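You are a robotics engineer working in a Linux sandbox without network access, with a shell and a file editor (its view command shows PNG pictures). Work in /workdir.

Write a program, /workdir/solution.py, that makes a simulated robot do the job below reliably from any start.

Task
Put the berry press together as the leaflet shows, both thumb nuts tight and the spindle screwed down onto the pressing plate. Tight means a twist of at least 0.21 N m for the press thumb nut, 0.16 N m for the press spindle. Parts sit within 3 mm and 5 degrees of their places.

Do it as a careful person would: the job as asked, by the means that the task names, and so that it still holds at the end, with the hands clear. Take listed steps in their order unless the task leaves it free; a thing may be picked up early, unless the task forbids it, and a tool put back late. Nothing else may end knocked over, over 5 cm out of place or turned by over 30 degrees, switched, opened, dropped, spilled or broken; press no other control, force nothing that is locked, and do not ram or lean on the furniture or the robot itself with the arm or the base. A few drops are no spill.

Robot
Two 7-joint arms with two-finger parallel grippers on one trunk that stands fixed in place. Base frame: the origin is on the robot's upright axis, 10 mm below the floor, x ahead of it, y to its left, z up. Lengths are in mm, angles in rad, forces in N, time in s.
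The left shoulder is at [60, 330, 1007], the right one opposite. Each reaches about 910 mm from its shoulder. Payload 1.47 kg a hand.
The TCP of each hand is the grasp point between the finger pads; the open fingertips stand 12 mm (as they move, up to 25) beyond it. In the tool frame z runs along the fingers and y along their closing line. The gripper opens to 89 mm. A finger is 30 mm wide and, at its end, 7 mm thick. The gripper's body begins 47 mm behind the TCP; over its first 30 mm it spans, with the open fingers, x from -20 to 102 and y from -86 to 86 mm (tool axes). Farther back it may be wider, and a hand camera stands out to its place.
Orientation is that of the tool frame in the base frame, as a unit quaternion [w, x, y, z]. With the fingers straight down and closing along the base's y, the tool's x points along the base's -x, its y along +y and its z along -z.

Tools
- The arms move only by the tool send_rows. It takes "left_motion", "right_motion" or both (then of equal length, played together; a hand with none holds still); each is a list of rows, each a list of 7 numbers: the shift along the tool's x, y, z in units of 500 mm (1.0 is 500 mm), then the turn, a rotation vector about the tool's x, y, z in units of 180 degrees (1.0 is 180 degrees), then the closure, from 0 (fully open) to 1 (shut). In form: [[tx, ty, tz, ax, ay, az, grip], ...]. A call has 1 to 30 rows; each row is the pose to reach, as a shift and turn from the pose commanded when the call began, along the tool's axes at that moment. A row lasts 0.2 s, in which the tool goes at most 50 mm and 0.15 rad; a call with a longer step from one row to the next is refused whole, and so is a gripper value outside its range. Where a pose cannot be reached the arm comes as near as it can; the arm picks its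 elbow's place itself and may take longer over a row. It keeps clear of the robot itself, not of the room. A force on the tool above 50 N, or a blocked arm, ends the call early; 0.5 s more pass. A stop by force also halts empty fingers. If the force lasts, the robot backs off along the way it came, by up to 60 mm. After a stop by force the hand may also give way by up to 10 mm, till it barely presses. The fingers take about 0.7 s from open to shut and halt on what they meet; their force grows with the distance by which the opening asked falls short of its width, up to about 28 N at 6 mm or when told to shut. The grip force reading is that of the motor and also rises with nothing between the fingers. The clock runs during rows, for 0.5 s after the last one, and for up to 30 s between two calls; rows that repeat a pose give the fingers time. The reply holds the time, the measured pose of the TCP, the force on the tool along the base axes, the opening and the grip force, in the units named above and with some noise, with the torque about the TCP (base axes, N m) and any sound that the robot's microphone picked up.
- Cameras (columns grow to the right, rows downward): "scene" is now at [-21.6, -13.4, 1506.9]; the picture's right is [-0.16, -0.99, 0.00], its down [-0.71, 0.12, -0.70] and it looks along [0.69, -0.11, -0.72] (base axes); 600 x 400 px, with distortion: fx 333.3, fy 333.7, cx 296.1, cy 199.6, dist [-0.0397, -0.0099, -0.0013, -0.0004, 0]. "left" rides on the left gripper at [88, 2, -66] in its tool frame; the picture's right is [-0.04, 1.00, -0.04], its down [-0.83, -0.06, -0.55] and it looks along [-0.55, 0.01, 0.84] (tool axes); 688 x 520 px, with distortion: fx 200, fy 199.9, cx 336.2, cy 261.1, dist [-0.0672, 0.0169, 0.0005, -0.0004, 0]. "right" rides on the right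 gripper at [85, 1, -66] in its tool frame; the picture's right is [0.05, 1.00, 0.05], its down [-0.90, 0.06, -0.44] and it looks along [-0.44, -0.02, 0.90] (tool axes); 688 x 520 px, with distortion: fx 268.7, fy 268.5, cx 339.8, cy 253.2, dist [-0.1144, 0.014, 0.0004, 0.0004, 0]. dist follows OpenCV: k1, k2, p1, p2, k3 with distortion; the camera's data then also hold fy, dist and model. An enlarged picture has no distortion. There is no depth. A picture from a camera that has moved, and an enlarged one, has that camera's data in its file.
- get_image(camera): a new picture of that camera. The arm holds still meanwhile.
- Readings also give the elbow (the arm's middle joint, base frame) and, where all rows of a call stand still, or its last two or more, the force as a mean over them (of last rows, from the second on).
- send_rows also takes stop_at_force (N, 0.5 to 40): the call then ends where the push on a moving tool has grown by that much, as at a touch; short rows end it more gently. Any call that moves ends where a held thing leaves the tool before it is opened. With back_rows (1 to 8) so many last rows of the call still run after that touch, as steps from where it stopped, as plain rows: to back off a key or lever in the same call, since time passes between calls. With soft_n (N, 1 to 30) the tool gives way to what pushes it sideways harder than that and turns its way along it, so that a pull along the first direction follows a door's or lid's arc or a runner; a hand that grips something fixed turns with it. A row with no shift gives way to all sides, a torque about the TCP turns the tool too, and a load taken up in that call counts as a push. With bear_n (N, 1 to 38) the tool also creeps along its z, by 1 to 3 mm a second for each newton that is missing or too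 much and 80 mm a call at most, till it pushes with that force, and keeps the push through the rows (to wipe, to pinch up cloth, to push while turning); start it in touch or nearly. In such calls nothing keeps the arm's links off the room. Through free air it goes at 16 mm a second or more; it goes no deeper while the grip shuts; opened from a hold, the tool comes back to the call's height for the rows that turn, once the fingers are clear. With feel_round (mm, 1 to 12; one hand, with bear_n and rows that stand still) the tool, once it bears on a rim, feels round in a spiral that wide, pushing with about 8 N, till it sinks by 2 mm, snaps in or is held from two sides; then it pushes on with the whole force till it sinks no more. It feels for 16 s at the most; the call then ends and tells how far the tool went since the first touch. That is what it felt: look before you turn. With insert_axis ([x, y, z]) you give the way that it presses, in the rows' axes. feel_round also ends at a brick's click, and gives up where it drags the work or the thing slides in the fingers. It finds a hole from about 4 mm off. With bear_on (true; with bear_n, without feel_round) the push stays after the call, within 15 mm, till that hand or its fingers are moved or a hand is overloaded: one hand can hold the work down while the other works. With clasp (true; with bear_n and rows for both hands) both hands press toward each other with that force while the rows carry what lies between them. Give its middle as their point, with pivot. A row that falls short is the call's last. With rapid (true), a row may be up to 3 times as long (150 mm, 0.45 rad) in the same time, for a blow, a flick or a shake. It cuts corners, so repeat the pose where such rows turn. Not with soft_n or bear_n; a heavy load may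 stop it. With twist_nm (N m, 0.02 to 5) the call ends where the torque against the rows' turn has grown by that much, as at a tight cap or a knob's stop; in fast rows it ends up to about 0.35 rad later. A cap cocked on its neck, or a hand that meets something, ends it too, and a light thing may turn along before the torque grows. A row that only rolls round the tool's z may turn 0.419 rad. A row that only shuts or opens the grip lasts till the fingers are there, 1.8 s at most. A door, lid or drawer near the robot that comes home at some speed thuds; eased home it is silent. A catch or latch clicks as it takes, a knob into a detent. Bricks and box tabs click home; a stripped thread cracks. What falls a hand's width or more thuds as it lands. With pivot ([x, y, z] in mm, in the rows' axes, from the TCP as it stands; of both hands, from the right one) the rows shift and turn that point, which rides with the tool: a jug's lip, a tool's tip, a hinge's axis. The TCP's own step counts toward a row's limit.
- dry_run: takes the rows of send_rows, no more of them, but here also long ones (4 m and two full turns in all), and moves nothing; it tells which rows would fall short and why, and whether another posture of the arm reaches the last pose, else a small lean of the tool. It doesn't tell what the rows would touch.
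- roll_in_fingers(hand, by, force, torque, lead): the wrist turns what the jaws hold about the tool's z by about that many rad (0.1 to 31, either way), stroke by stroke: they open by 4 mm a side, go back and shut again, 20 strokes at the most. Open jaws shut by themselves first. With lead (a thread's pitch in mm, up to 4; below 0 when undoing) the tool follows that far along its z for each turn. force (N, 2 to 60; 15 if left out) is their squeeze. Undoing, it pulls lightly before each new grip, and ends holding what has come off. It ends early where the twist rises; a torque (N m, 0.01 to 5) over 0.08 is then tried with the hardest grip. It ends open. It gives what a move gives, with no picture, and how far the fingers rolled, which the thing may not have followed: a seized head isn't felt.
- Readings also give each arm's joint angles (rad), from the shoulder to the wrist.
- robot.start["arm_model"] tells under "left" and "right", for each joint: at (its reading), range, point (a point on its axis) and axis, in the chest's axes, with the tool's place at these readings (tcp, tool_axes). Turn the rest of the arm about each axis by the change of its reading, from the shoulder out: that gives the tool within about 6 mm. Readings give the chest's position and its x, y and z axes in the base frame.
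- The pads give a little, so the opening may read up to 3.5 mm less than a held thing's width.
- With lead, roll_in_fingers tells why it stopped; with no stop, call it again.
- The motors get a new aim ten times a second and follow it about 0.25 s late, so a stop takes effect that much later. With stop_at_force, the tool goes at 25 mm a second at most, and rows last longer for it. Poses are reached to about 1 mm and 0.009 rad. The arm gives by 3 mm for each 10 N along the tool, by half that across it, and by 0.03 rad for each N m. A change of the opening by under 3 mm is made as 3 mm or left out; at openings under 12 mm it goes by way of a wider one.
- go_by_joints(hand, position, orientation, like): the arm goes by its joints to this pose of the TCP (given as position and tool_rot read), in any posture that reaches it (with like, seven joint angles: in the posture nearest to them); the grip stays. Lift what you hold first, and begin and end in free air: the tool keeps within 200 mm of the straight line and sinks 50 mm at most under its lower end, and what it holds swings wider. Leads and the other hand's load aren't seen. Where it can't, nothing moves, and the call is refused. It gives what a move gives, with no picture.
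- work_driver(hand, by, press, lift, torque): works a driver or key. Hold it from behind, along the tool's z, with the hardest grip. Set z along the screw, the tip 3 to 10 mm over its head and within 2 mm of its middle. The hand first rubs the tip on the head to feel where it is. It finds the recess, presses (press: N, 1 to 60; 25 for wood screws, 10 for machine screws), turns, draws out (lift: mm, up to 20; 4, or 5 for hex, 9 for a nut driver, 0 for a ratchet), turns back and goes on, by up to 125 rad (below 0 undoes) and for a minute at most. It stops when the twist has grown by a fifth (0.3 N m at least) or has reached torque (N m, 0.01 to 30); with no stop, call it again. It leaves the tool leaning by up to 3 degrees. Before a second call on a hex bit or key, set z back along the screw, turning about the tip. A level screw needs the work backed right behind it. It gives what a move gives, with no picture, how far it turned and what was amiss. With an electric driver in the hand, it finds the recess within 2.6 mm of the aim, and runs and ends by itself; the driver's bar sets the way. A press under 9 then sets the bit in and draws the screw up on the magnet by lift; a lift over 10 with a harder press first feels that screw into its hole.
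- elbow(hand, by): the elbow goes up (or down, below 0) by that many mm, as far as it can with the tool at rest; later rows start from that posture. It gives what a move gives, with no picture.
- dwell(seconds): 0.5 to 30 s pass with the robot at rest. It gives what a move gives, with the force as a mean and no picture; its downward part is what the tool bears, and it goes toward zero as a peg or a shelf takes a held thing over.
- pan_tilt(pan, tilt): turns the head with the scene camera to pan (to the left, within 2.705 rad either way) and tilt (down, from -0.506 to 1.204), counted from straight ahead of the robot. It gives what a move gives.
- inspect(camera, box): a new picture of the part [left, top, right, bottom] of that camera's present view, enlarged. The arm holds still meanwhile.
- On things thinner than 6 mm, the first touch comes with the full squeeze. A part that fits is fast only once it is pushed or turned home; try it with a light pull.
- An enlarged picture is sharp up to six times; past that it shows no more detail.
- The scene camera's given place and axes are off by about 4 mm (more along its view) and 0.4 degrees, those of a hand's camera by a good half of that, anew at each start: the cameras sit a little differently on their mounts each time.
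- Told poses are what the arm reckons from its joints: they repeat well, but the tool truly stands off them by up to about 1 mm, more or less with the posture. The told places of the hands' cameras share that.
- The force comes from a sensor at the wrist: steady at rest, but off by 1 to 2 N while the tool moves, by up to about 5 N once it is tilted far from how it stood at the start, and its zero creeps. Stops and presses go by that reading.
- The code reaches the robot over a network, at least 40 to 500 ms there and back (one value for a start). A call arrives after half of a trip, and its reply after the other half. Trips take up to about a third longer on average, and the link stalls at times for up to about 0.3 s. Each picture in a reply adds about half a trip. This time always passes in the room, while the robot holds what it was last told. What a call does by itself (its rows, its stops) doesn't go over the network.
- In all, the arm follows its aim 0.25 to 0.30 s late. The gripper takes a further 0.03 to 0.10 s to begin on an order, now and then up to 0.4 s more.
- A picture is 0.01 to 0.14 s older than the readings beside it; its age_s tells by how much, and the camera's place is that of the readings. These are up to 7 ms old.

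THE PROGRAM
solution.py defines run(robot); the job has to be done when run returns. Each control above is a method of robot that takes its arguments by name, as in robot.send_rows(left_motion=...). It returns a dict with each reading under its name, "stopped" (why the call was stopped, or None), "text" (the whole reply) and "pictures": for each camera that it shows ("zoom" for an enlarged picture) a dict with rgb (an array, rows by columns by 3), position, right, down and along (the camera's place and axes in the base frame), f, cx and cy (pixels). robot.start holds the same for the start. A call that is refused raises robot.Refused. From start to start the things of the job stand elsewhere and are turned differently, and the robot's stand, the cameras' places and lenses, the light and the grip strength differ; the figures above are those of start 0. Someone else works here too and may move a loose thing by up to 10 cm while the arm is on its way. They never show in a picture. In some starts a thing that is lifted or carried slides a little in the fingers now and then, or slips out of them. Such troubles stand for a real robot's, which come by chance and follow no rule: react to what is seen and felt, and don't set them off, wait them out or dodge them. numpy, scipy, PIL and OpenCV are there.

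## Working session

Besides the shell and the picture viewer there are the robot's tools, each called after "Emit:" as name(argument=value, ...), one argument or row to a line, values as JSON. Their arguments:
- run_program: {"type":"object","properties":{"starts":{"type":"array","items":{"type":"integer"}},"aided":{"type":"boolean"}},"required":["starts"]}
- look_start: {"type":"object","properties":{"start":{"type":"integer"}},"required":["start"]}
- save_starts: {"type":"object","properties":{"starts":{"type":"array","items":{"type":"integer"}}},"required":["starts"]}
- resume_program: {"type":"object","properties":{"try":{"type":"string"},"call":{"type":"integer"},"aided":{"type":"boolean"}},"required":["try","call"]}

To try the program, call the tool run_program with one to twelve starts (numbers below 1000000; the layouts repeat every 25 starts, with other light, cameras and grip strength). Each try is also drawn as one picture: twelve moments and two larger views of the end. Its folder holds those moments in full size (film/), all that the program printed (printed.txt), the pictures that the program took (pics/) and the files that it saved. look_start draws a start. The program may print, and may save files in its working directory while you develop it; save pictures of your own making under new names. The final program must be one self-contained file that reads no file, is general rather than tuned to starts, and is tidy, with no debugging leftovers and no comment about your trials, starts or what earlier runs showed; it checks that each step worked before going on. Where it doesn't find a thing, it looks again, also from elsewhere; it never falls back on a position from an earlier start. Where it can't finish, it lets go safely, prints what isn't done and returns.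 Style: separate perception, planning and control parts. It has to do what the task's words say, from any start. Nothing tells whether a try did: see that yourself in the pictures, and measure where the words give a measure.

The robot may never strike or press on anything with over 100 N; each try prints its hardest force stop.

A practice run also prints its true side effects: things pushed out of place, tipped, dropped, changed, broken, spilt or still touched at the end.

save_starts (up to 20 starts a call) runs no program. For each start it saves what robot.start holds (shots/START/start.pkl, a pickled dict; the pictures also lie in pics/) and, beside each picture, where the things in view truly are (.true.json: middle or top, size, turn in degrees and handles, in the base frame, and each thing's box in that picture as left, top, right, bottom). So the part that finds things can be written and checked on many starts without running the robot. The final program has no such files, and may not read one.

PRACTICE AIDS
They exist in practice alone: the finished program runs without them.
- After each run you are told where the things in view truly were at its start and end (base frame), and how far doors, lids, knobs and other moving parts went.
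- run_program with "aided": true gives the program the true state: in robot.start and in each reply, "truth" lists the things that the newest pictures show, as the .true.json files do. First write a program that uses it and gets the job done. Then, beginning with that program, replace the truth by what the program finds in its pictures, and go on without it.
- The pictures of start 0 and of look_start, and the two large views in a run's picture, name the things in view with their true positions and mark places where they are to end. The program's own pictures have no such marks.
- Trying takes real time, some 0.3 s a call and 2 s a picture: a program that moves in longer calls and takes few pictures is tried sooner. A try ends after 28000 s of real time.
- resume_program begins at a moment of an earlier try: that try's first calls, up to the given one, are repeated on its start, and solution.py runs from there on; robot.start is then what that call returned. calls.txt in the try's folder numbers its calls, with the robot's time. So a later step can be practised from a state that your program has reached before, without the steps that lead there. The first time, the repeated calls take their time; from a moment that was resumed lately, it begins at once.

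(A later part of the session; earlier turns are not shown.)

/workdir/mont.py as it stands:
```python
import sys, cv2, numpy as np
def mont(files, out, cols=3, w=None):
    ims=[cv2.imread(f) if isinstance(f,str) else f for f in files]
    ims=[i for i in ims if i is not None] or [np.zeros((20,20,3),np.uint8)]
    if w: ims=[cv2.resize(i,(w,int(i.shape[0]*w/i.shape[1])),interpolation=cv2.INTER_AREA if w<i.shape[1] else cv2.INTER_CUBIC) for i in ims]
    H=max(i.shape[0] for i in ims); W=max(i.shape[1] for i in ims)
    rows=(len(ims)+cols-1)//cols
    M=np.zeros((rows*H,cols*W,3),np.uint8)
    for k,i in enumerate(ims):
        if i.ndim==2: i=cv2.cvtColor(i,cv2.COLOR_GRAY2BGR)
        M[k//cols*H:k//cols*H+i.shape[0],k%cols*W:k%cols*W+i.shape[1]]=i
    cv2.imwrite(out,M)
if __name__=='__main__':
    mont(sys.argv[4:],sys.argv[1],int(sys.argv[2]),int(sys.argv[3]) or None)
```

Emit:
run_program(
  starts=[300,301,302,303,304,305,306,307,308,309,310,311],
)

```text
start 300: the program ran to its end; ended at 1280 s after 482 calls; force stops 0; side effects: none; picture: runs/035_start300/film.png
truly, at the start (base frame, mm): press pan middle [842.0, -128.0, 850.0], turned -103.0 degrees; basket stave middle [590.0, 188.0, 811.0], turned 89.0 degrees; basket stave middle [588.0, 104.0, 811.0], turned 89.0 degrees; basket stave middle [634.0, 187.0, 811.0], turned 89.0 degrees; basket stave middle [632.0, 103.0, 811.0], turned 89.0 degrees; basket stave middle [679.0, 186.0, 811.0], turned -91.0 degrees; basket stave middle [677.0, 102.0, 811.0], turned -91.0 degrees; basket stave middle [724.0, 185.0, 811.0], turned -91.0 degrees; basket stave middle [722.0, 101.0, 811.0], turned -91.0 degrees; basket hoop middle [715.0, -503.0, 772.0], turned -91.0 degrees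; pressing plate middle [759.0, -320.0, 813.0], turned 143.0 degrees; press beam middle [599.0, -409.0, 785.0], turned -109.0 degrees; press thumb nut middle [591.0, 275.0, 770.0], turned -139.0 degrees; press thumb nut middle [597.0, 335.0, 758.0], turned -88.0 degrees; press spindle middle [656.0, 309.0, 772.0], turned 106.0 degrees
truly, at the end (base frame, mm): press pan middle [598.0, -95.0, 850.0], turned -99.0 degrees; basket stave middle [597.0, -40.0, 842.0], turned -166.0 degrees; basket stave middle [626.0, -155.0, 842.0], turned 14.0 degrees; basket stave middle [561.0, -66.0, 842.0], turned 59.0 degrees; basket stave middle [662.0, -128.0, 842.0], turned 59.0 degrees; basket stave middle [581.0, -148.0, 842.0], turned -31.0 degrees; basket stave middle [554.0, -111.0, 842.0], turned -76.0 degrees; basket stave middle [642.0, -47.0, 842.0], turned -31.0 degrees; basket stave middle [669.0, -83.0, 842.0], turned -76.0 degrees; basket hoop middle [613.0, -97.0, 885.0], turned -22.0 degrees; pressing plate middle [612.0, -98.0, 860.0], turned 168.0 degrees; press beam middle [612.0, -97.0, 930.0], turned -99.0 degrees; press thumb nut middle [595.0, -200.0, 944.0], turned 126.0 degrees; press thumb nut middle [627.0, 5.0, 944.0], turned -178.0 degrees; press spindle middle [612.0, -97.0, 958.0], turned 21.0 degrees; hoop board middle [675.0, -434.0, 762.0], turned -91.0 degrees
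the spindle isn't where it should be; looking again
The press is together, with the nuts and the spindle tight.

start 301: the program ran to its end; ended at 1173 s after 510 calls; force stops 0; side effects: none; picture: runs/035_start301/film.png
truly, at the start (base frame, mm): press pan middle [880.0, -122.0, 828.0], turned -89.0 degrees; basket stave middle [567.0, 205.0, 791.0], turned 92.0 degrees; basket stave middle [572.0, 126.0, 791.0], turned -85.0 degrees; basket stave middle [592.0, 221.0, 791.0], turned 93.0 degrees; basket stave middle [613.0, 129.0, 791.0], turned 93.0 degrees; basket stave middle [650.0, 210.0, 791.0], turned -87.0 degrees; basket stave middle [655.0, 131.0, 791.0], turned -87.0 degrees; basket stave middle [692.0, 212.0, 791.0], turned -87.0 degrees; basket stave middle [696.0, 134.0, 791.0], turned -87.0 degrees; basket hoop middle [756.0, -477.0, 754.0], turned -89.0 degrees; pressing plate middle [755.0, -322.0, 792.0], turned -89.0 degrees; press beam middle [639.0, -434.0, 766.0], turned -78.0 degrees; press thumb nut middle [632.0, 365.0, 741.0], turned -107.0 degrees; press thumb nut middle [626.0, 266.0, 752.0], turned -170.0 degrees; press spindle middle [766.0, 300.0, 754.0], turned 168.0 degrees
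truly, at the end (base frame, mm): press pan middle [587.0, -70.0, 828.0], turned -103.0 degrees; basket stave middle [609.0, -127.0, 820.0], turned 10.0 degrees; basket stave middle [645.0, -105.0, 820.0], turned -125.0 degrees; basket stave middle [654.0, -64.0, 820.0], turned 100.0 degrees; basket stave middle [590.0, -18.0, 820.0], turned 10.0 degrees; basket stave middle [632.0, -28.0, 820.0], turned -36.0 degrees; basket stave middle [554.0, -41.0, 820.0], turned -125.0 degrees; basket stave middle [568.0, -118.0, 820.0], turned -35.0 degrees; basket stave middle [546.0, -82.0, 820.0], turned -80.0 degrees; basket hoop middle [600.0, -72.0, 860.0], turned 34.0 degrees; pressing plate middle [600.0, -72.0, 837.0], turned -56.0 degrees; press beam middle [600.0, -72.0, 902.0], turned 77.0 degrees; press thumb nut middle [621.0, 22.0, 915.0], turned 149.0 degrees; press thumb nut middle [578.0, -168.0, 915.0], turned 3.0 degrees; press spindle middle [600.0, -72.0, 928.0], turned 49.0 degrees
The press is together, with the nuts and the spindle tight.

start 302: the program ran to its end; ended at 1574 s after 517 calls; force stops 0; side effects: none; picture: runs/035_start302/film.png
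truly, at the start (base frame, mm): press pan middle [776.0, -61.0, 843.0], turned -78.0 degrees; basket stave middle [560.0, 237.0, 805.0], turned 94.0 degrees; basket stave middle [548.0, 141.0, 805.0], turned 91.0 degrees; basket stave middle [603.0, 240.0, 805.0], turned 94.0 degrees; basket stave middle [609.0, 158.0, 805.0], turned 94.0 degrees; basket stave middle [646.0, 243.0, 805.0], turned -86.0 degrees; basket stave middle [652.0, 161.0, 805.0], turned -86.0 degrees; basket stave middle [690.0, 246.0, 805.0], turned -86.0 degrees; basket stave middle [695.0, 164.0, 805.0], turned -86.0 degrees; basket hoop middle [744.0, -444.0, 767.0], turned -86.0 degrees; pressing plate middle [736.0, -278.0, 807.0], turned -86.0 degrees; press beam middle [612.0, -357.0, 780.0], turned 94.0 degrees; press thumb nut middle [730.0, 348.0, 764.0], turned -8.0 degrees; press thumb nut middle [562.0, 368.0, 753.0], turned -73.0 degrees; press spindle middle [668.0, 395.0, 761.0], turned -62.0 degrees
truly, at the end (base frame, mm): press pan middle [584.0, -63.0, 843.0], turned -88.0 degrees; basket stave middle [618.0, -8.0, 835.0], turned 159.0 degrees; basket stave middle [623.0, -115.0, 835.0], turned 25.0 degrees; basket stave middle [544.0, -42.0, 835.0], turned 70.0 degrees; basket stave middle [652.0, -83.0, 835.0], turned 70.0 degrees; basket stave middle [574.0, -10.0, 835.0], turned 25.0 degrees; basket stave middle [546.0, -86.0, 835.0], turned -65.0 degrees; basket stave middle [651.0, -38.0, 835.0], turned -66.0 degrees; basket stave middle [578.0, -116.0, 835.0], turned -20.0 degrees; basket hoop middle [598.0, -62.0, 877.0], turned 15.0 degrees; pressing plate middle [599.0, -62.0, 853.0], turned -62.0 degrees; press beam middle [599.0, -62.0, 921.0], turned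 -88.0 degrees; press thumb nut middle [594.0, 39.0, 934.0], turned 32.0 degrees; press thumb nut middle [602.0, -163.0, 934.0], turned -154.0 degrees; press spindle middle [599.0, -62.0, 948.0], turned 55.0 degrees
the nut slipped out of the left hand; looking again
The press is together, with the nuts and the spindle tight.

start 303: the program ran to its end; ended at 1352 s after 540 calls; force stops 0; side effects: none; picture: runs/035_start303/film.png
truly, at the start (base frame, mm): press pan middle [738.0, -233.0, 831.0], turned -87.0 degrees; basket stave middle [550.0, 76.0, 792.0], turned 89.0 degrees; basket stave middle [548.0, -8.0, 792.0], turned 89.0 degrees; basket stave middle [595.0, 75.0, 792.0], turned -90.0 degrees; basket stave middle [593.0, -9.0, 792.0], turned 89.0 degrees; basket stave middle [639.0, 74.0, 792.0], turned -91.0 degrees; basket stave middle [637.0, -10.0, 792.0], turned -91.0 degrees; basket stave middle [683.0, 73.0, 792.0], turned -91.0 degrees; basket stave middle [682.0, -11.0, 792.0], turned -91.0 degrees; basket hoop middle [652.0, -586.0, 753.0], turned -94.0 degrees; pressing plate middle [666.0, -435.0, 793.0], turned -94.0 degrees; press beam middle [523.0, -499.0, 766.0], turned 88.0 degrees; press thumb nut middle [577.0, 251.0, 739.0], turned 173.0 degrees; press thumb nut middle [642.0, 243.0, 739.0], turned 105.0 degrees; press spindle middle [535.0, 163.0, 754.0], turned 149.0 degrees; stave board middle [649.0, 59.0, 754.0], turned -91.0 degrees
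truly, at the end (base frame, mm): press pan middle [562.0, -201.0, 831.0], turned -100.0 degrees; basket stave middle [518.0, -216.0, 823.0], turned 103.0 degrees; basket stave middle [626.0, -235.0, 823.0], turned 57.0 degrees; basket stave middle [633.0, -190.0, 823.0], turned 102.0 degrees; basket stave middle [589.0, -261.0, 823.0], turned 13.0 degrees; basket stave middle [526.0, -171.0, 823.0], turned -123.0 degrees; basket stave middle [608.0, -153.0, 823.0], turned 147.0 degrees; basket stave middle [564.0, -146.0, 823.0], turned 12.0 degrees; basket stave middle [544.0, -253.0, 823.0], turned 147.0 degrees; basket hoop middle [576.0, -203.0, 865.0], turned -58.0 degrees; pressing plate middle [577.0, -203.0, 841.0], turned -69.0 degrees; press beam middle [577.0, -204.0, 910.0], turned -100.0 degrees; press thumb nut middle [558.0, -305.0, 924.0], turned 126.0 degrees; press thumb nut middle [594.0, -101.0, 924.0], turned 85.0 degrees; press spindle middle [577.0, -204.0, 938.0], turned -174.0 degrees; hoop board middle [615.0, -517.0, 742.0], turned -94.0 degrees
the plate slipped out of the right hand; looking again
the nut slipped out of the right hand; looking again
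The press is together, with the nuts and the spindle tight.

start 304: the program ran to its end; ended at 1180 s after 465 calls; force stops 0; side effects: none; picture: runs/035_start304/film.png
truly, at the start (base frame, mm): press pan middle [759.0, -95.0, 828.0], turned -80.0 degrees; basket stave middle [536.0, 213.0, 790.0], turned 95.0 degrees; basket stave middle [544.0, 122.0, 790.0], turned 95.0 degrees; basket stave middle [579.0, 216.0, 790.0], turned 93.0 degrees; basket stave middle [586.0, 135.0, 790.0], turned 95.0 degrees; basket stave middle [622.0, 220.0, 790.0], turned -85.0 degrees; basket stave middle [630.0, 139.0, 790.0], turned -85.0 degrees; basket stave middle [666.0, 224.0, 790.0], turned -85.0 degrees; basket stave middle [673.0, 142.0, 790.0], turned -85.0 degrees; basket hoop middle [735.0, -464.0, 752.0], turned -85.0 degrees; pressing plate middle [723.0, -300.0, 792.0], turned -85.0 degrees; press beam middle [593.0, -418.0, 765.0], turned 97.0 degrees; press thumb nut middle [604.0, 265.0, 749.0], turned -25.0 degrees; press thumb nut middle [626.0, 345.0, 738.0], turned 100.0 degrees; press spindle middle [533.0, 383.0, 746.0], turned -156.0 degrees
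truly, at the end (base frame, mm): press pan middle [584.0, -66.0, 828.0], turned -101.0 degrees; basket stave middle [585.0, -13.0, 820.0], turned -168.0 degrees; basket stave middle [609.0, -126.0, 820.0], turned 12.0 degrees; basket stave middle [566.0, -118.0, 820.0], turned 147.0 degrees; basket stave middle [646.0, -100.0, 820.0], turned 57.0 degrees; basket stave middle [549.0, -37.0, 820.0], turned -123.0 degrees; basket stave middle [654.0, -58.0, 820.0], turned -78.0 degrees; basket stave middle [629.0, -21.0, 820.0], turned -33.0 degrees; basket stave middle [541.0, -81.0, 820.0], turned -78.0 degrees; basket hoop middle [599.0, -69.0, 862.0], turned -96.0 degrees; pressing plate middle [598.0, -69.0, 838.0], turned -62.0 degrees; press beam middle [598.0, -69.0, 906.0], turned -101.0 degrees; press thumb nut middle [578.0, -169.0, 919.0], turned -24.0 degrees; press thumb nut middle [617.0, 31.0, 919.0], turned 110.0 degrees; press spindle middle [598.0, -69.0, 932.0], turned 7.0 degrees
The press is together, with the nuts and the spindle tight.

start 305: the program ran to its end; ended at 1315 s after 502 calls; force stops 0; side effects: none; picture: runs/035_start305/film.png
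truly, at the start (base frame, mm): press pan middle [756.0, -295.0, 836.0], turned -101.0 degrees; basket stave middle [603.0, 76.0, 799.0], turned 76.0 degrees; basket stave middle [584.0, -2.0, 799.0], turned 76.0 degrees; basket stave middle [645.0, 66.0, 799.0], turned 76.0 degrees; basket stave middle [625.0, -12.0, 799.0], turned -105.0 degrees; basket stave middle [686.0, 55.0, 799.0], turned -104.0 degrees; basket stave middle [667.0, -23.0, 799.0], turned -104.0 degrees; basket stave middle [727.0, 45.0, 799.0], turned -104.0 degrees; basket stave middle [708.0, -33.0, 799.0], turned -104.0 degrees; basket hoop middle [551.0, -628.0, 762.0], turned -108.0 degrees; pressing plate middle [630.0, -510.0, 801.0], turned -124.0 degrees; press beam middle [447.0, -528.0, 775.0], turned -125.0 degrees; press thumb nut middle [704.0, 207.0, 748.0], turned 149.0 degrees; press thumb nut middle [619.0, 232.0, 748.0], turned -48.0 degrees; press spindle middle [829.0, 182.0, 756.0], turned 15.0 degrees; hoop board middle [533.0, -547.0, 752.0], turned -108.0 degrees
truly, at the end (base frame, mm): press pan middle [566.0, -184.0, 836.0], turned -122.0 degrees; basket stave middle [531.0, -224.0, 828.0], turned 125.0 degrees; basket stave middle [567.0, -246.0, 828.0], turned -10.0 degrees; basket stave middle [544.0, -145.0, 828.0], turned 35.0 degrees; basket stave middle [624.0, -158.0, 828.0], turned 125.0 degrees; basket stave middle [521.0, -181.0, 828.0], turned -99.0 degrees; basket stave middle [610.0, -237.0, 828.0], turned -145.0 degrees; basket stave middle [633.0, -201.0, 828.0], turned 80.0 degrees; basket stave middle [587.0, -135.0, 828.0], turned 170.0 degrees; basket hoop middle [578.0, -190.0, 870.0], turned -128.0 degrees; pressing plate middle [577.0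, -191.0, 846.0], turned -89.0 degrees; press beam middle [577.0, -191.0, 913.0], turned -122.0 degrees; press thumb nut middle [524.0, -275.0, 926.0], turned -2.0 degrees; press thumb nut middle [630.0, -107.0, 926.0], turned 156.0 degrees; press spindle middle [577.0, -191.0, 939.0], turned -87.0 degrees; hoop board middle [533.0, -547.0, 752.0], turned -108.0 degrees
The press is together, with the nuts and the spindle tight.

start 306: the program ran to its end; ended at 1251 s after 496 calls; force stops 0; side effects: none; picture: runs/035_start306/film.png
truly, at the start (base frame, mm): press pan middle [822.0, -138.0, 833.0], turned -89.0 degrees; basket stave middle [592.0, 183.0, 796.0], turned 91.0 degrees; basket stave middle [592.0, 104.0, 796.0], turned 91.0 degrees; basket stave middle [633.0, 183.0, 796.0], turned 91.0 degrees; basket stave middle [634.0, 104.0, 796.0], turned 91.0 degrees; basket stave middle [675.0, 183.0, 796.0], turned -89.0 degrees; basket stave middle [676.0, 105.0, 796.0], turned -89.0 degrees; basket stave middle [716.0, 184.0, 796.0], turned -89.0 degrees; basket stave middle [717.0, 105.0, 796.0], turned -89.0 degrees; basket hoop middle [730.0, -517.0, 760.0], turned -96.0 degrees; pressing plate middle [750.0, -347.0, 798.0], turned -96.0 degrees; press beam middle [626.0, -423.0, 772.0], turned 91.0 degrees; press thumb nut middle [678.0, 305.0, 747.0], turned 72.0 degrees; press thumb nut middle [721.0, 252.0, 758.0], turned -43.0 degrees; press spindle middle [585.0, 281.0, 760.0], turned 104.0 degrees
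truly, at the end (base frame, mm): press pan middle [591.0, -81.0, 833.0], turned -104.0 degrees; basket stave middle [637.0, -39.0, 825.0], turned 143.0 degrees; basket stave middle [611.0, -138.0, 825.0], turned 8.0 degrees; basket stave middle [549.0, -92.0, 825.0], turned 98.0 degrees; basket stave middle [648.0, -117.0, 825.0], turned 53.0 degrees; basket stave middle [595.0, -29.0, 825.0], turned 8.0 degrees; basket stave middle [559.0, -51.0, 825.0], turned -127.0 degrees; basket stave middle [571.0, -128.0, 825.0], turned -37.0 degrees; basket stave middle [658.0, -76.0, 825.0], turned -82.0 degrees; basket hoop middle [604.0, -84.0, 865.0], turned 4.0 degrees; pressing plate middle [604.0, -83.0, 842.0], turned -67.0 degrees; press beam middle [604.0, -83.0, 907.0], turned -104.0 degrees; press thumb nut middle [580.0, -178.0, 920.0], turned -47.0 degrees; press thumb nut middle [627.0, 10.0, 920.0], turned -34.0 degrees; press spindle middle [604.0, -83.0, 933.0], turned 159.0 degrees; hoop board middle [694.0, -438.0, 750.0], turned -96.0 degrees
the plate slipped out of the right hand; looking again
The press is together, with the nuts and the spindle tight.

start 307: the program ran to its end; ended at 1337 s after 482 calls; force stops 0; side effects: none; picture: runs/035_start307/film.png
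truly, at the start (base frame, mm): press pan middle [843.0, -185.0, 829.0], turned -95.0 degrees; basket stave middle [563.0, 145.0, 792.0], turned 89.0 degrees; basket stave middle [579.0, 70.0, 792.0], turned 89.0 degrees; basket stave middle [623.0, 149.0, 792.0], turned 89.0 degrees; basket stave middle [621.0, 69.0, 792.0], turned 89.0 degrees; basket stave middle [665.0, 148.0, 792.0], turned -91.0 degrees; basket stave middle [664.0, 69.0, 792.0], turned -91.0 degrees; basket stave middle [707.0, 148.0, 792.0], turned -91.0 degrees; basket stave middle [706.0, 68.0, 792.0], turned -91.0 degrees; basket hoop middle [717.0, -542.0, 754.0], turned -88.0 degrees; pressing plate middle [674.0, -394.0, 792.0], turned -105.0 degrees; press beam middle [599.0, -491.0, 766.0], turned 106.0 degrees; press thumb nut middle [706.0, 305.0, 741.0], turned 18.0 degrees; press thumb nut middle [613.0, 211.0, 752.0], turned -144.0 degrees; press spindle middle [577.0, 304.0, 749.0], turned 134.0 degrees
truly, at the end (base frame, mm): press pan middle [595.0, -119.0, 829.0], turned -106.0 degrees; basket stave middle [614.0, -179.0, 821.0], turned 6.0 degrees; basket stave middle [651.0, -158.0, 821.0], turned 51.0 degrees; basket stave middle [552.0, -128.0, 821.0], turned 96.0 degrees; basket stave middle [663.0, -117.0, 821.0], turned -84.0 degrees; basket stave middle [601.0, -67.0, 821.0], turned 6.0 degrees; basket stave middle [564.0, -87.0, 821.0], turned 51.0 degrees; basket stave middle [643.0, -79.0, 821.0], turned -39.0 degrees; basket stave middle [572.0, -166.0, 821.0], turned -39.0 degrees; basket hoop middle [608.0, -123.0, 862.0], turned -128.0 degrees; pressing plate middle [608.0, -123.0, 838.0], turned -87.0 degrees; press beam middle [608.0, -122.0, 904.0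], turned -106.0 degrees; press thumb nut middle [635.0, -28.0, 917.0], turned -118.0 degrees; press thumb nut middle [580.0, -217.0, 917.0], turned 41.0 degrees; press spindle middle [608.0, -122.0, 930.0], turned -123.0 degrees; hoop board middle [674.0, -473.0, 744.0], turned -88.0 degrees
The press is together, with the nuts and the spindle tight.

start 308: the program ran to its end; ended at 1255 s after 532 calls; force stops 0; side effects: none; picture: runs/035_start308/film.png
truly, at the start (base frame, mm): press pan middle [793.0, -232.0, 848.0], turned -87.0 degrees; basket stave middle [555.0, 89.0, 809.0], turned 84.0 degrees; basket stave middle [546.0, 6.0, 809.0], turned 84.0 degrees; basket stave middle [599.0, 85.0, 809.0], turned 84.0 degrees; basket stave middle [571.0, -8.0, 809.0], turned 86.0 degrees; basket stave middle [643.0, 80.0, 809.0], turned -96.0 degrees; basket stave middle [634.0, -3.0, 809.0], turned -96.0 degrees; basket stave middle [687.0, 75.0, 809.0], turned -96.0 degrees; basket stave middle [678.0, -8.0, 809.0], turned -96.0 degrees; basket hoop middle [650.0, -590.0, 769.0], turned -94.0 degrees; pressing plate middle [664.0, -436.0, 809.0], turned -94.0 degrees; press beam middle [514.0, -532.0, 781.0], turned 74.0 degrees; press thumb nut middle [647.0, 145.0, 768.0], turned -55.0 degrees; press thumb nut middle [551.0, 236.0, 756.0], turned 133.0 degrees; press spindle middle [537.0, 174.0, 771.0], turned 133.0 degrees
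truly, at the end (base frame, mm): press pan middle [566.0, -190.0, 848.0], turned -101.0 degrees; basket stave middle [629.0, -226.0, 840.0], turned 57.0 degrees; basket stave middle [522.0, -205.0, 840.0], turned 102.0 degrees; basket stave middle [612.0, -144.0, 840.0], turned -33.0 degrees; basket stave middle [637.0, -181.0, 840.0], turned -78.0 degrees; basket stave middle [530.0, -161.0, 840.0], turned -123.0 degrees; basket stave middle [592.0, -251.0, 840.0], turned -168.0 degrees; basket stave middle [568.0, -136.0, 840.0], turned 12.0 degrees; basket stave middle [548.0, -242.0, 840.0], turned 147.0 degrees; basket hoop middle [580.0, -194.0, 882.0], turned -106.0 degrees; pressing plate middle [580.0, -192.0, 858.0], turned -70.0 degrees; press beam middle [580.0, -193.0, 927.0], turned -101.0 degrees; press thumb nut middle [599.0, -92.0, 941.0], turned 156.0 degrees; press thumb nut middle [561.0, -294.0, 941.0], turned 62.0 degrees; press spindle middle [580.0, -193.0, 954.0], turned 174.0 degrees; hoop board middle [613.0, -519.0, 759.0], turned -94.0 degrees
the spindle isn't where it should be; looking again
The press is together, with the nuts and the spindle tight.

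start 309: the program ran to its end; ended at 1219 s after 463 calls; force stops 0; side effects: none; picture: runs/035_start309/film.png
truly, at the start (base frame, mm): press pan middle [815.0, -90.0, 837.0], turned -88.0 degrees; basket stave middle [596.0, 214.0, 801.0], turned 91.0 degrees; basket stave middle [597.0, 135.0, 801.0], turned 91.0 degrees; basket stave middle [638.0, 214.0, 801.0], turned 91.0 degrees; basket stave middle [639.0, 135.0, 801.0], turned 91.0 degrees; basket stave middle [680.0, 215.0, 801.0], turned -89.0 degrees; basket stave middle [681.0, 136.0, 801.0], turned -89.0 degrees; basket stave middle [722.0, 216.0, 801.0], turned -89.0 degrees; basket stave middle [723.0, 136.0, 801.0], turned -89.0 degrees; basket hoop middle [751.0, -451.0, 764.0], turned -86.0 degrees; pressing plate middle [775.0, -271.0, 802.0], turned 173.0 degrees; press beam middle [604.0, -389.0, 776.0], turned 108.0 degrees; press thumb nut middle [638.0, 367.0, 750.0], turned -156.0 degrees; press thumb nut middle [779.0, 367.0, 750.0], turned 61.0 degrees; press spindle middle [744.0, 275.0, 798.0], turned 119.0 degrees
truly, at the end (base frame, mm): press pan middle [599.0, -86.0, 837.0], turned -91.0 degrees; basket stave middle [560.0, -107.0, 829.0], turned 111.0 degrees; basket stave middle [632.0, -138.0, 829.0], turned 21.0 degrees; basket stave middle [561.0, -64.0, 829.0], turned 66.0 degrees; basket stave middle [662.0, -109.0, 829.0], turned 66.0 degrees; basket stave middle [591.0, -35.0, 829.0], turned -159.0 degrees; basket stave middle [634.0, -35.0, 829.0], turned -24.0 degrees; basket stave middle [589.0, -138.0, 829.0], turned -24.0 degrees; basket stave middle [664.0, -66.0, 829.0], turned -69.0 degrees; basket hoop middle [612.0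, -86.0, 870.0], turned -146.0 degrees; pressing plate middle [613.0, -86.0, 846.0], turned -166.0 degrees; press beam middle [612.0, -87.0, 912.0], turned -91.0 degrees; press thumb nut middle [614.0, 11.0, 925.0], turned 117.0 degrees; press thumb nut middle [609.0, -184.0, 925.0], turned -15.0 degrees; press spindle middle [612.0, -87.0, 938.0], turned -24.0 degrees
The press is together, with the nuts and the spindle tight.

start 310: the program ran to its end; ended at 1429 s after 542 calls; force stops 0; side effects: none; picture: runs/035_start310/film.png
truly, at the start (base frame, mm): press pan middle [781.0, -39.0, 834.0], turned -72.0 degrees; basket stave middle [548.0, 250.0, 798.0], turned -94.0 degrees; basket stave middle [542.0, 166.0, 798.0], turned 86.0 degrees; basket stave middle [590.0, 247.0, 798.0], turned -94.0 degrees; basket stave middle [584.0, 169.0, 798.0], turned -92.0 degrees; basket stave middle [631.0, 244.0, 798.0], turned -94.0 degrees; basket stave middle [625.0, 166.0, 798.0], turned -94.0 degrees; basket stave middle [673.0, 241.0, 798.0], turned -94.0 degrees; basket stave middle [667.0, 162.0, 798.0], turned -94.0 degrees; basket hoop middle [736.0, -407.0, 761.0], turned -84.0 degrees; pressing plate middle [708.0, -268.0, 798.0], turned 106.0 degrees; press beam middle [589.0, -349.0, 770.0], turned 81.0 degrees; press thumb nut middle [537.0, 384.0, 748.0], turned -77.0 degrees; press thumb nut middle [520.0, 305.0, 750.0], turned -80.0 degrees; press spindle middle [689.0, 427.0, 756.0], turned -90.0 degrees; stave board middle [639.0, 229.0, 762.0], turned -94.0 degrees
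truly, at the end (base frame, mm): press pan middle [580.0, -57.0, 834.0], turned -85.0 degrees; basket stave middle [544.0, -81.0, 827.0], turned -62.0 degrees; basket stave middle [610.0, -3.0, 827.0], turned 163.0 degrees; basket stave middle [541.0, -39.0, 827.0], turned -107.0 degrees; basket stave middle [646.0, -72.0, 827.0], turned -107.0 degrees; basket stave middle [642.0, -30.0, 827.0], turned -62.0 degrees; basket stave middle [577.0, -108.0, 827.0], turned -17.0 degrees; basket stave middle [568.0, -7.0, 827.0], turned -152.0 degrees; basket stave middle [619.0, -104.0, 827.0], turned -152.0 degrees; basket hoop middle [594.0, -54.0, 867.0], turned -134.0 degrees; pressing plate middle [594.0, -55.0, 843.0], turned 122.0 degrees; press beam middle [594.0, -55.0, 909.0], turned 95.0 degrees; press thumb nut middle [585.0, 41.0, 922.0], turned 80.0 degrees; press thumb nut middle [602.0, -152.0, 922.0], turned 70.0 degrees; press spindle middle [594.0, -55.0, 934.0], turned -145.0 degrees
the stave slipped out of the left hand; looking again
The press is together, with the nuts and the spindle tight.

start 311: the program ran to its end; ended at 2683 s after 797 calls; force stops 0; side effects: bp beam on the floor; picture: runs/035_start311/film.png
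truly, at the start (base frame, mm): press pan middle [809.0, -279.0, 837.0], turned -93.0 degrees; basket stave middle [575.0, 47.0, 799.0], turned 84.0 degrees; basket stave middle [566.0, -34.0, 799.0], turned 84.0 degrees; basket stave middle [618.0, 42.0, 799.0], turned 84.0 degrees; basket stave middle [609.0, -38.0, 799.0], turned 84.0 degrees; basket stave middle [660.0, 37.0, 799.0], turned -96.0 degrees; basket stave middle [651.0, -43.0, 799.0], turned -96.0 degrees; basket stave middle [703.0, 32.0, 799.0], turned -96.0 degrees; basket stave middle [694.0, -48.0, 799.0], turned -96.0 degrees; basket hoop middle [634.0, -641.0, 761.0], turned -96.0 degrees; pressing plate middle [656.0, -471.0, 800.0], turned -96.0 degrees; press beam middle [493.0, -557.0, 770.0], turned -122.0 degrees; press thumb nut middle [658.0, 88.0, 759.0], turned -177.0 degrees; press thumb nut middle [571.0, 179.0, 748.0], turned -149.0 degrees; press spindle middle [642.0, 230.0, 756.0], turned -83.0 degrees; hoop board middle [598.0, -562.0, 751.0], turned -96.0 degrees
truly, at the end (base frame, mm): press pan middle [569.0, -225.0, 837.0], turned -104.0 degrees; basket stave middle [616.0, -182.0, 829.0], turned -36.0 degrees; basket stave middle [591.0, -284.0, 829.0], turned 9.0 degrees; basket stave middle [627.0, -261.0, 829.0], turned 54.0 degrees; basket stave middle [638.0, -220.0, 829.0], turned -81.0 degrees; basket stave middle [573.0, -171.0, 829.0], turned -171.0 degrees; basket stave middle [548.0, -273.0, 829.0], turned 144.0 degrees; basket stave middle [526.0, -237.0, 829.0], turned -81.0 degrees; basket stave middle [536.0, -194.0, 829.0], turned -126.0 degrees; basket hoop middle [584.0, -228.0, 870.0], turned -18.0 degrees; pressing plate middle [583.0, -227.0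, 846.0], turned -76.0 degrees; press beam middle [141.0, -526.0, 12.0], turned 3.0 degrees; press thumb nut middle [658.0, 88.0, 759.0], turned -177.0 degrees; press thumb nut middle [571.0, 179.0, 748.0], turned -149.0 degrees; press spindle middle [642.0, 230.0, 756.0], turned -83.0 degrees; hoop board middle [598.0, -562.0, 751.0], turned -96.0 degrees
the beam slipped out of the right hand; looking again
Stopping: the beam was not found
Not done: 1 x beam not in place, 2 x nut not in place, 1 x spindle not in place
```

View /workdir/runs/035_start311/film.png

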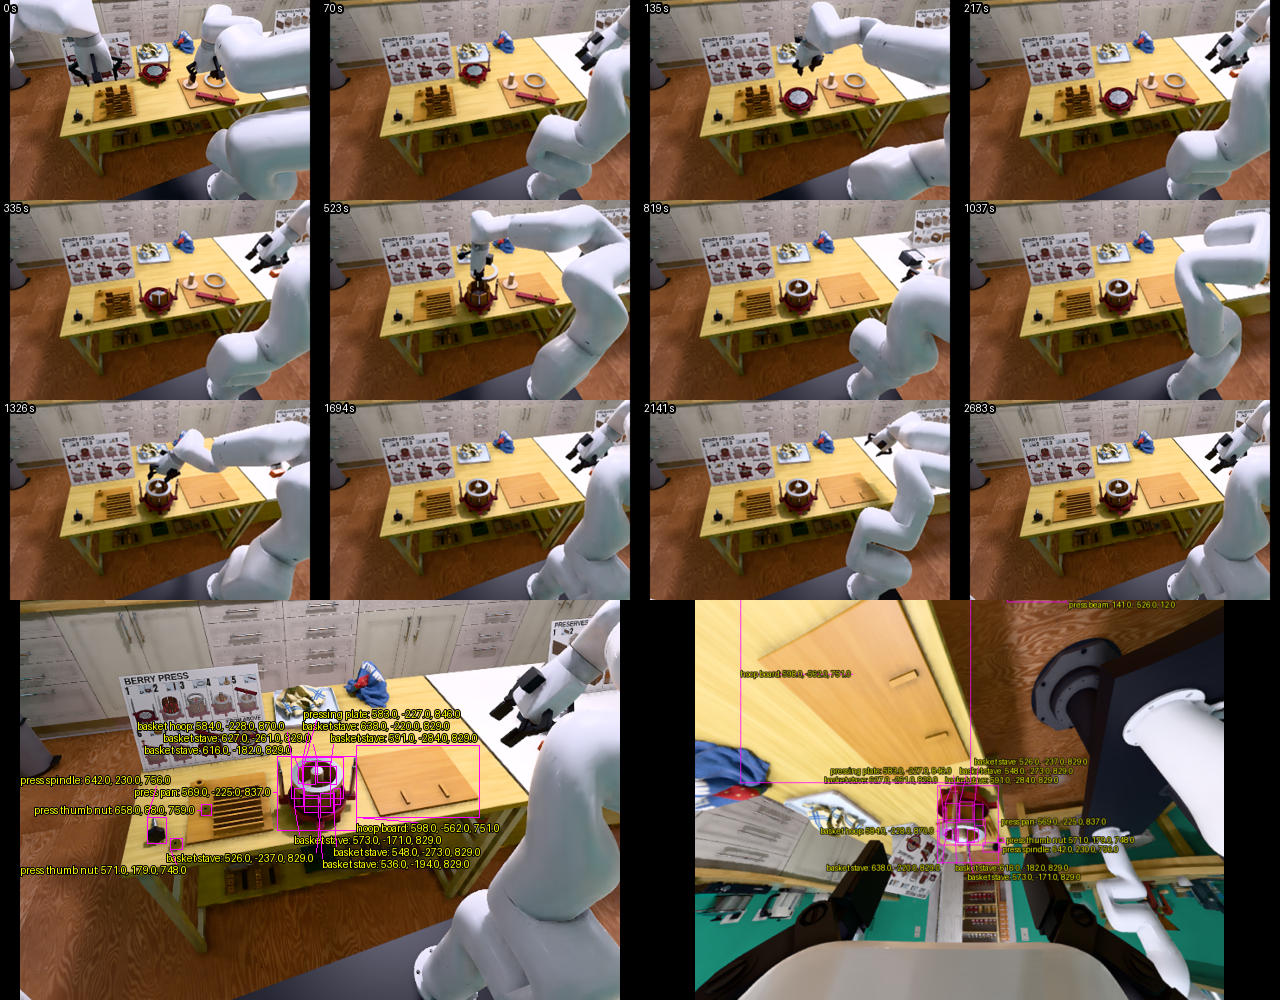

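```bash
cd /workdir; ls runs/035_start311 | head; ls runs/035_start311/pics | wc -l; grep -n -i "left the\|stop" runs/035_start311/calls.txt | cut -c1-200 | tail -8; head -5 runs/035_start311/calls.txt | cut -c1-300
```

```text
calls.txt
film
film.png
pics
printed.txt
solution.py
626
1 4.8 s go_by_joints
2 7.4 s go_by_joints
3 7.5 s inspect
4 10.2 s send_rows
5 13.7 s send_rows
```

```bash
cd /workdir && awk '$2>560 && $2<680' runs/035_start311/calls.txt | tr '\n' ';'; ls runs/035_start311/pics | sed -n 300,400p | tr '\n' ' '
```

```text
331 563.3 s send_rows;332 566.1 s send_rows;333 567.3 s send_rows;334 569.0 s send_rows;335 569.1 s inspect;336 569.3 s inspect;337 569.5 s inspect;338 575.1 s send_rows;339 577.4 s send_rows;340 577.5 s inspect;341 577.7 s inspect;342 577.9 s inspect;343 579.0 s send_rows;344 581.5 s send_rows;345 582.9 s send_rows;346 585.0 s send_rows;347 586.5 s send_rows;348 587.8 s send_rows;349 589.4 s send_rows;350 593.9 s send_rows;351 594.0 s inspect;352 596.2 s send_rows;353 596.3 s inspect;354 598.5 s send_rows;355 598.6 s inspect;356 606.5 s send_rows;357 606.7 s inspect;358 608.9 s send_rows;359 609.0 s inspect;360 611.2 s send_rows;361 611.3 s inspect;362 616.0 s send_rows;363 617.5 s send_rows;364 619.1 s send_rows;365 619.2 s inspect;366 649.9 s send_rows;367 650.0 s inspect;368 652.1 s send_rows;369 652.3 s inspect;370 654.5 s send_rows;371 654.6 s inspect;372 659.3 s send_rows;373 660.8 s send_rows;374 660.9 s inspect;450_zoom.png 452_zoom.json 452_zoom.png 454_zoom.json 454_zoom.png 457_zoom.json 457_zoom.png 459_zoom.json 459_zoom.png 462_zoom.json 462_zoom.png 464_zoom.json 464_zoom.png 467_zoom.json 467_zoom.png 469_zoom.json 469_zoom.png 471_zoom.json 471_zoom.png 474_zoom.json 474_zoom.png 476_zoom.json 476_zoom.png 478_zoom.json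 478_zoom.png 480_zoom.json 480_zoom.png 482_zoom.json 482_zoom.png 486_zoom.json 486_zoom.png 488_zoom.json 488_zoom.png 490_zoom.json 490_zoom.png 492_zoom.json 492_zoom.png 495_zoom.json 495_zoom.png 498_zoom.json 498_zoom.png 505_zoom.json 505_zoom.png 507_zoom.json 507_zoom.png 510_zoom.json 510_zoom.png 514_zoom.json 514_zoom.png 516_zoom.json 516_zoom.png 518_zoom.json 518_zoom.png 521_zoom.json 521_zoom.png 523_zoom.json 523_zoom.png 525_zoom.json 525_zoom.png 527_zoom.json 527_zoom.png 531_zoom.json 531_zoom.png 533_zoom.json 533_zoom.png 535_zoom.json 535_zoom.png 537_zoom.json 537_zoom.png 540_zoom.json 540_zoom.png 543_zoom.json 543_zoom.png 545_zoom.json 545_zoom.png 547_zoom.json 547_zoom.png 550_zoom.json 550_zoom.png 552_zoom.json 552_zoom.png 554_zoom.json 554_zoom.png 556_zoom.json 556_zoom.png 559_zoom.json 559_zoom.png 562_zoom.json 562_zoom.png 564_zoom.json 564_zoom.png 566_zoom.json 566_zoom.png 569_zoom.json 569_zoom.png 571_zoom.json 571_zoom.png 573_zoom.json 573_zoom.png 575_zoom.json 575_zoom.png 
```

```bash
cd /workdir && P=runs/035_start311/pics; python3 mont.py v/a.png 3 500 $P/340_zoom.png $P/341_zoom.png $P/342_zoom.png $P/357_zoom.png $P/359_zoom.png $P/365_zoom.png; cat $P/359_zoom.json | head -c 600
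```

```text
[ WARN:0@0.014] global loadsave.cpp:275 findDecoder imread_('runs/035_start311/pics/340_zoom.png'): can't open/read file: check file path/integrity
[ WARN:0@0.014] global loadsave.cpp:275 findDecoder imread_('runs/035_start311/pics/341_zoom.png'): can't open/read file: check file path/integrity
[ WARN:0@0.014] global loadsave.cpp:275 findDecoder imread_('runs/035_start311/pics/342_zoom.png'): can't open/read file: check file path/integrity
[ WARN:0@0.035] global loadsave.cpp:275 findDecoder imread_('runs/035_start311/pics/359_zoom.png'): can't open/read file: check file path/integrity
[ WARN:0@0.035] global loadsave.cpp:275 findDecoder imread_('runs/035_start311/pics/365_zoom.png'): can't open/read file: check file path/integrity
cat: runs/035_start311/pics/359_zoom.json: No such file or directory
```

View /workdir/v/a.png

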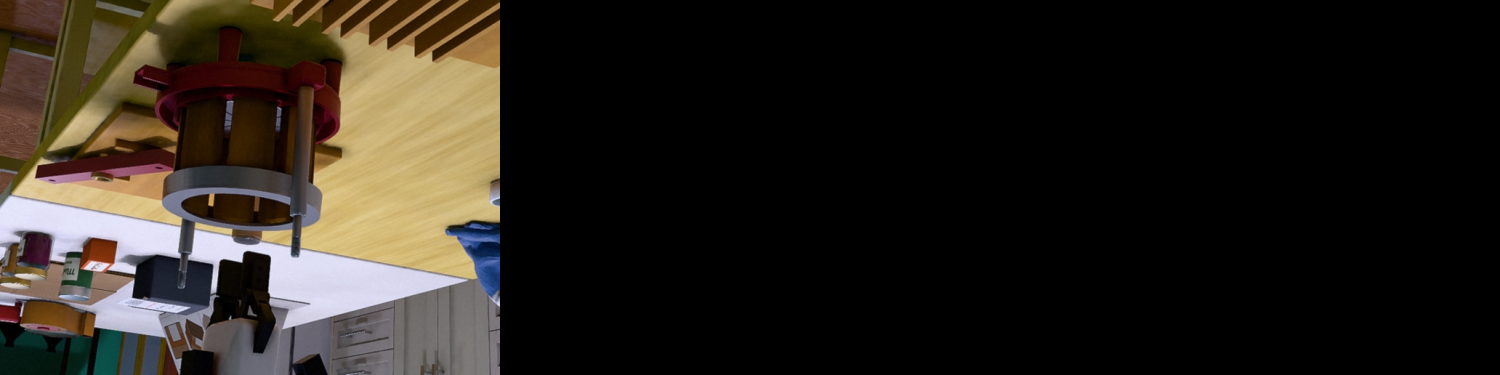

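```bash
cd /workdir && P=runs/035_start311/pics; F=$(ls $P/*.png | awk -F/ '{n=$4+0; if(n>357 && n<392) print}' | head -12); echo $F; python3 mont.py v/a.png 4 400 $F
```

```text
runs/035_start311/pics/367_zoom.png runs/035_start311/pics/368_zoom.png runs/035_start311/pics/369_zoom.png runs/035_start311/pics/376_zoom.png runs/035_start311/pics/377_zoom.png runs/035_start311/pics/378_zoom.png runs/035_start311/pics/381_zoom.png runs/035_start311/pics/382_zoom.png runs/035_start311/pics/383_zoom.png
```

View /workdir/v/a.png

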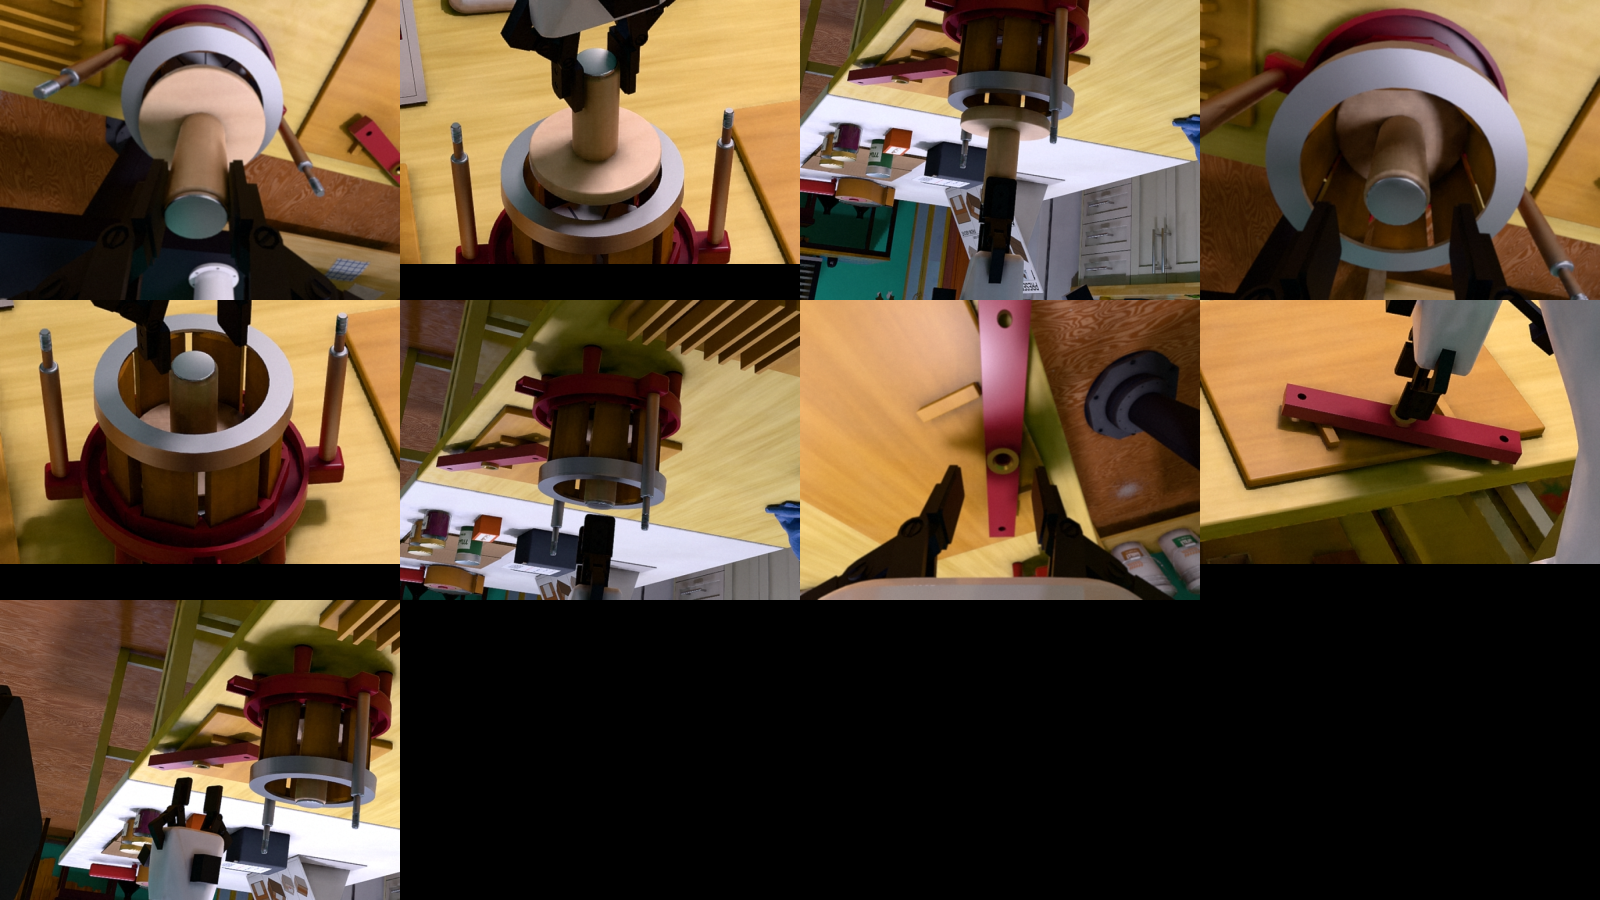

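```bash
cd /workdir && cmp solution.py runs/035_start311/solution.py && echo "solution.py is the file that ran in 035"
```

```text
solution.py is the file that ran in 035
```

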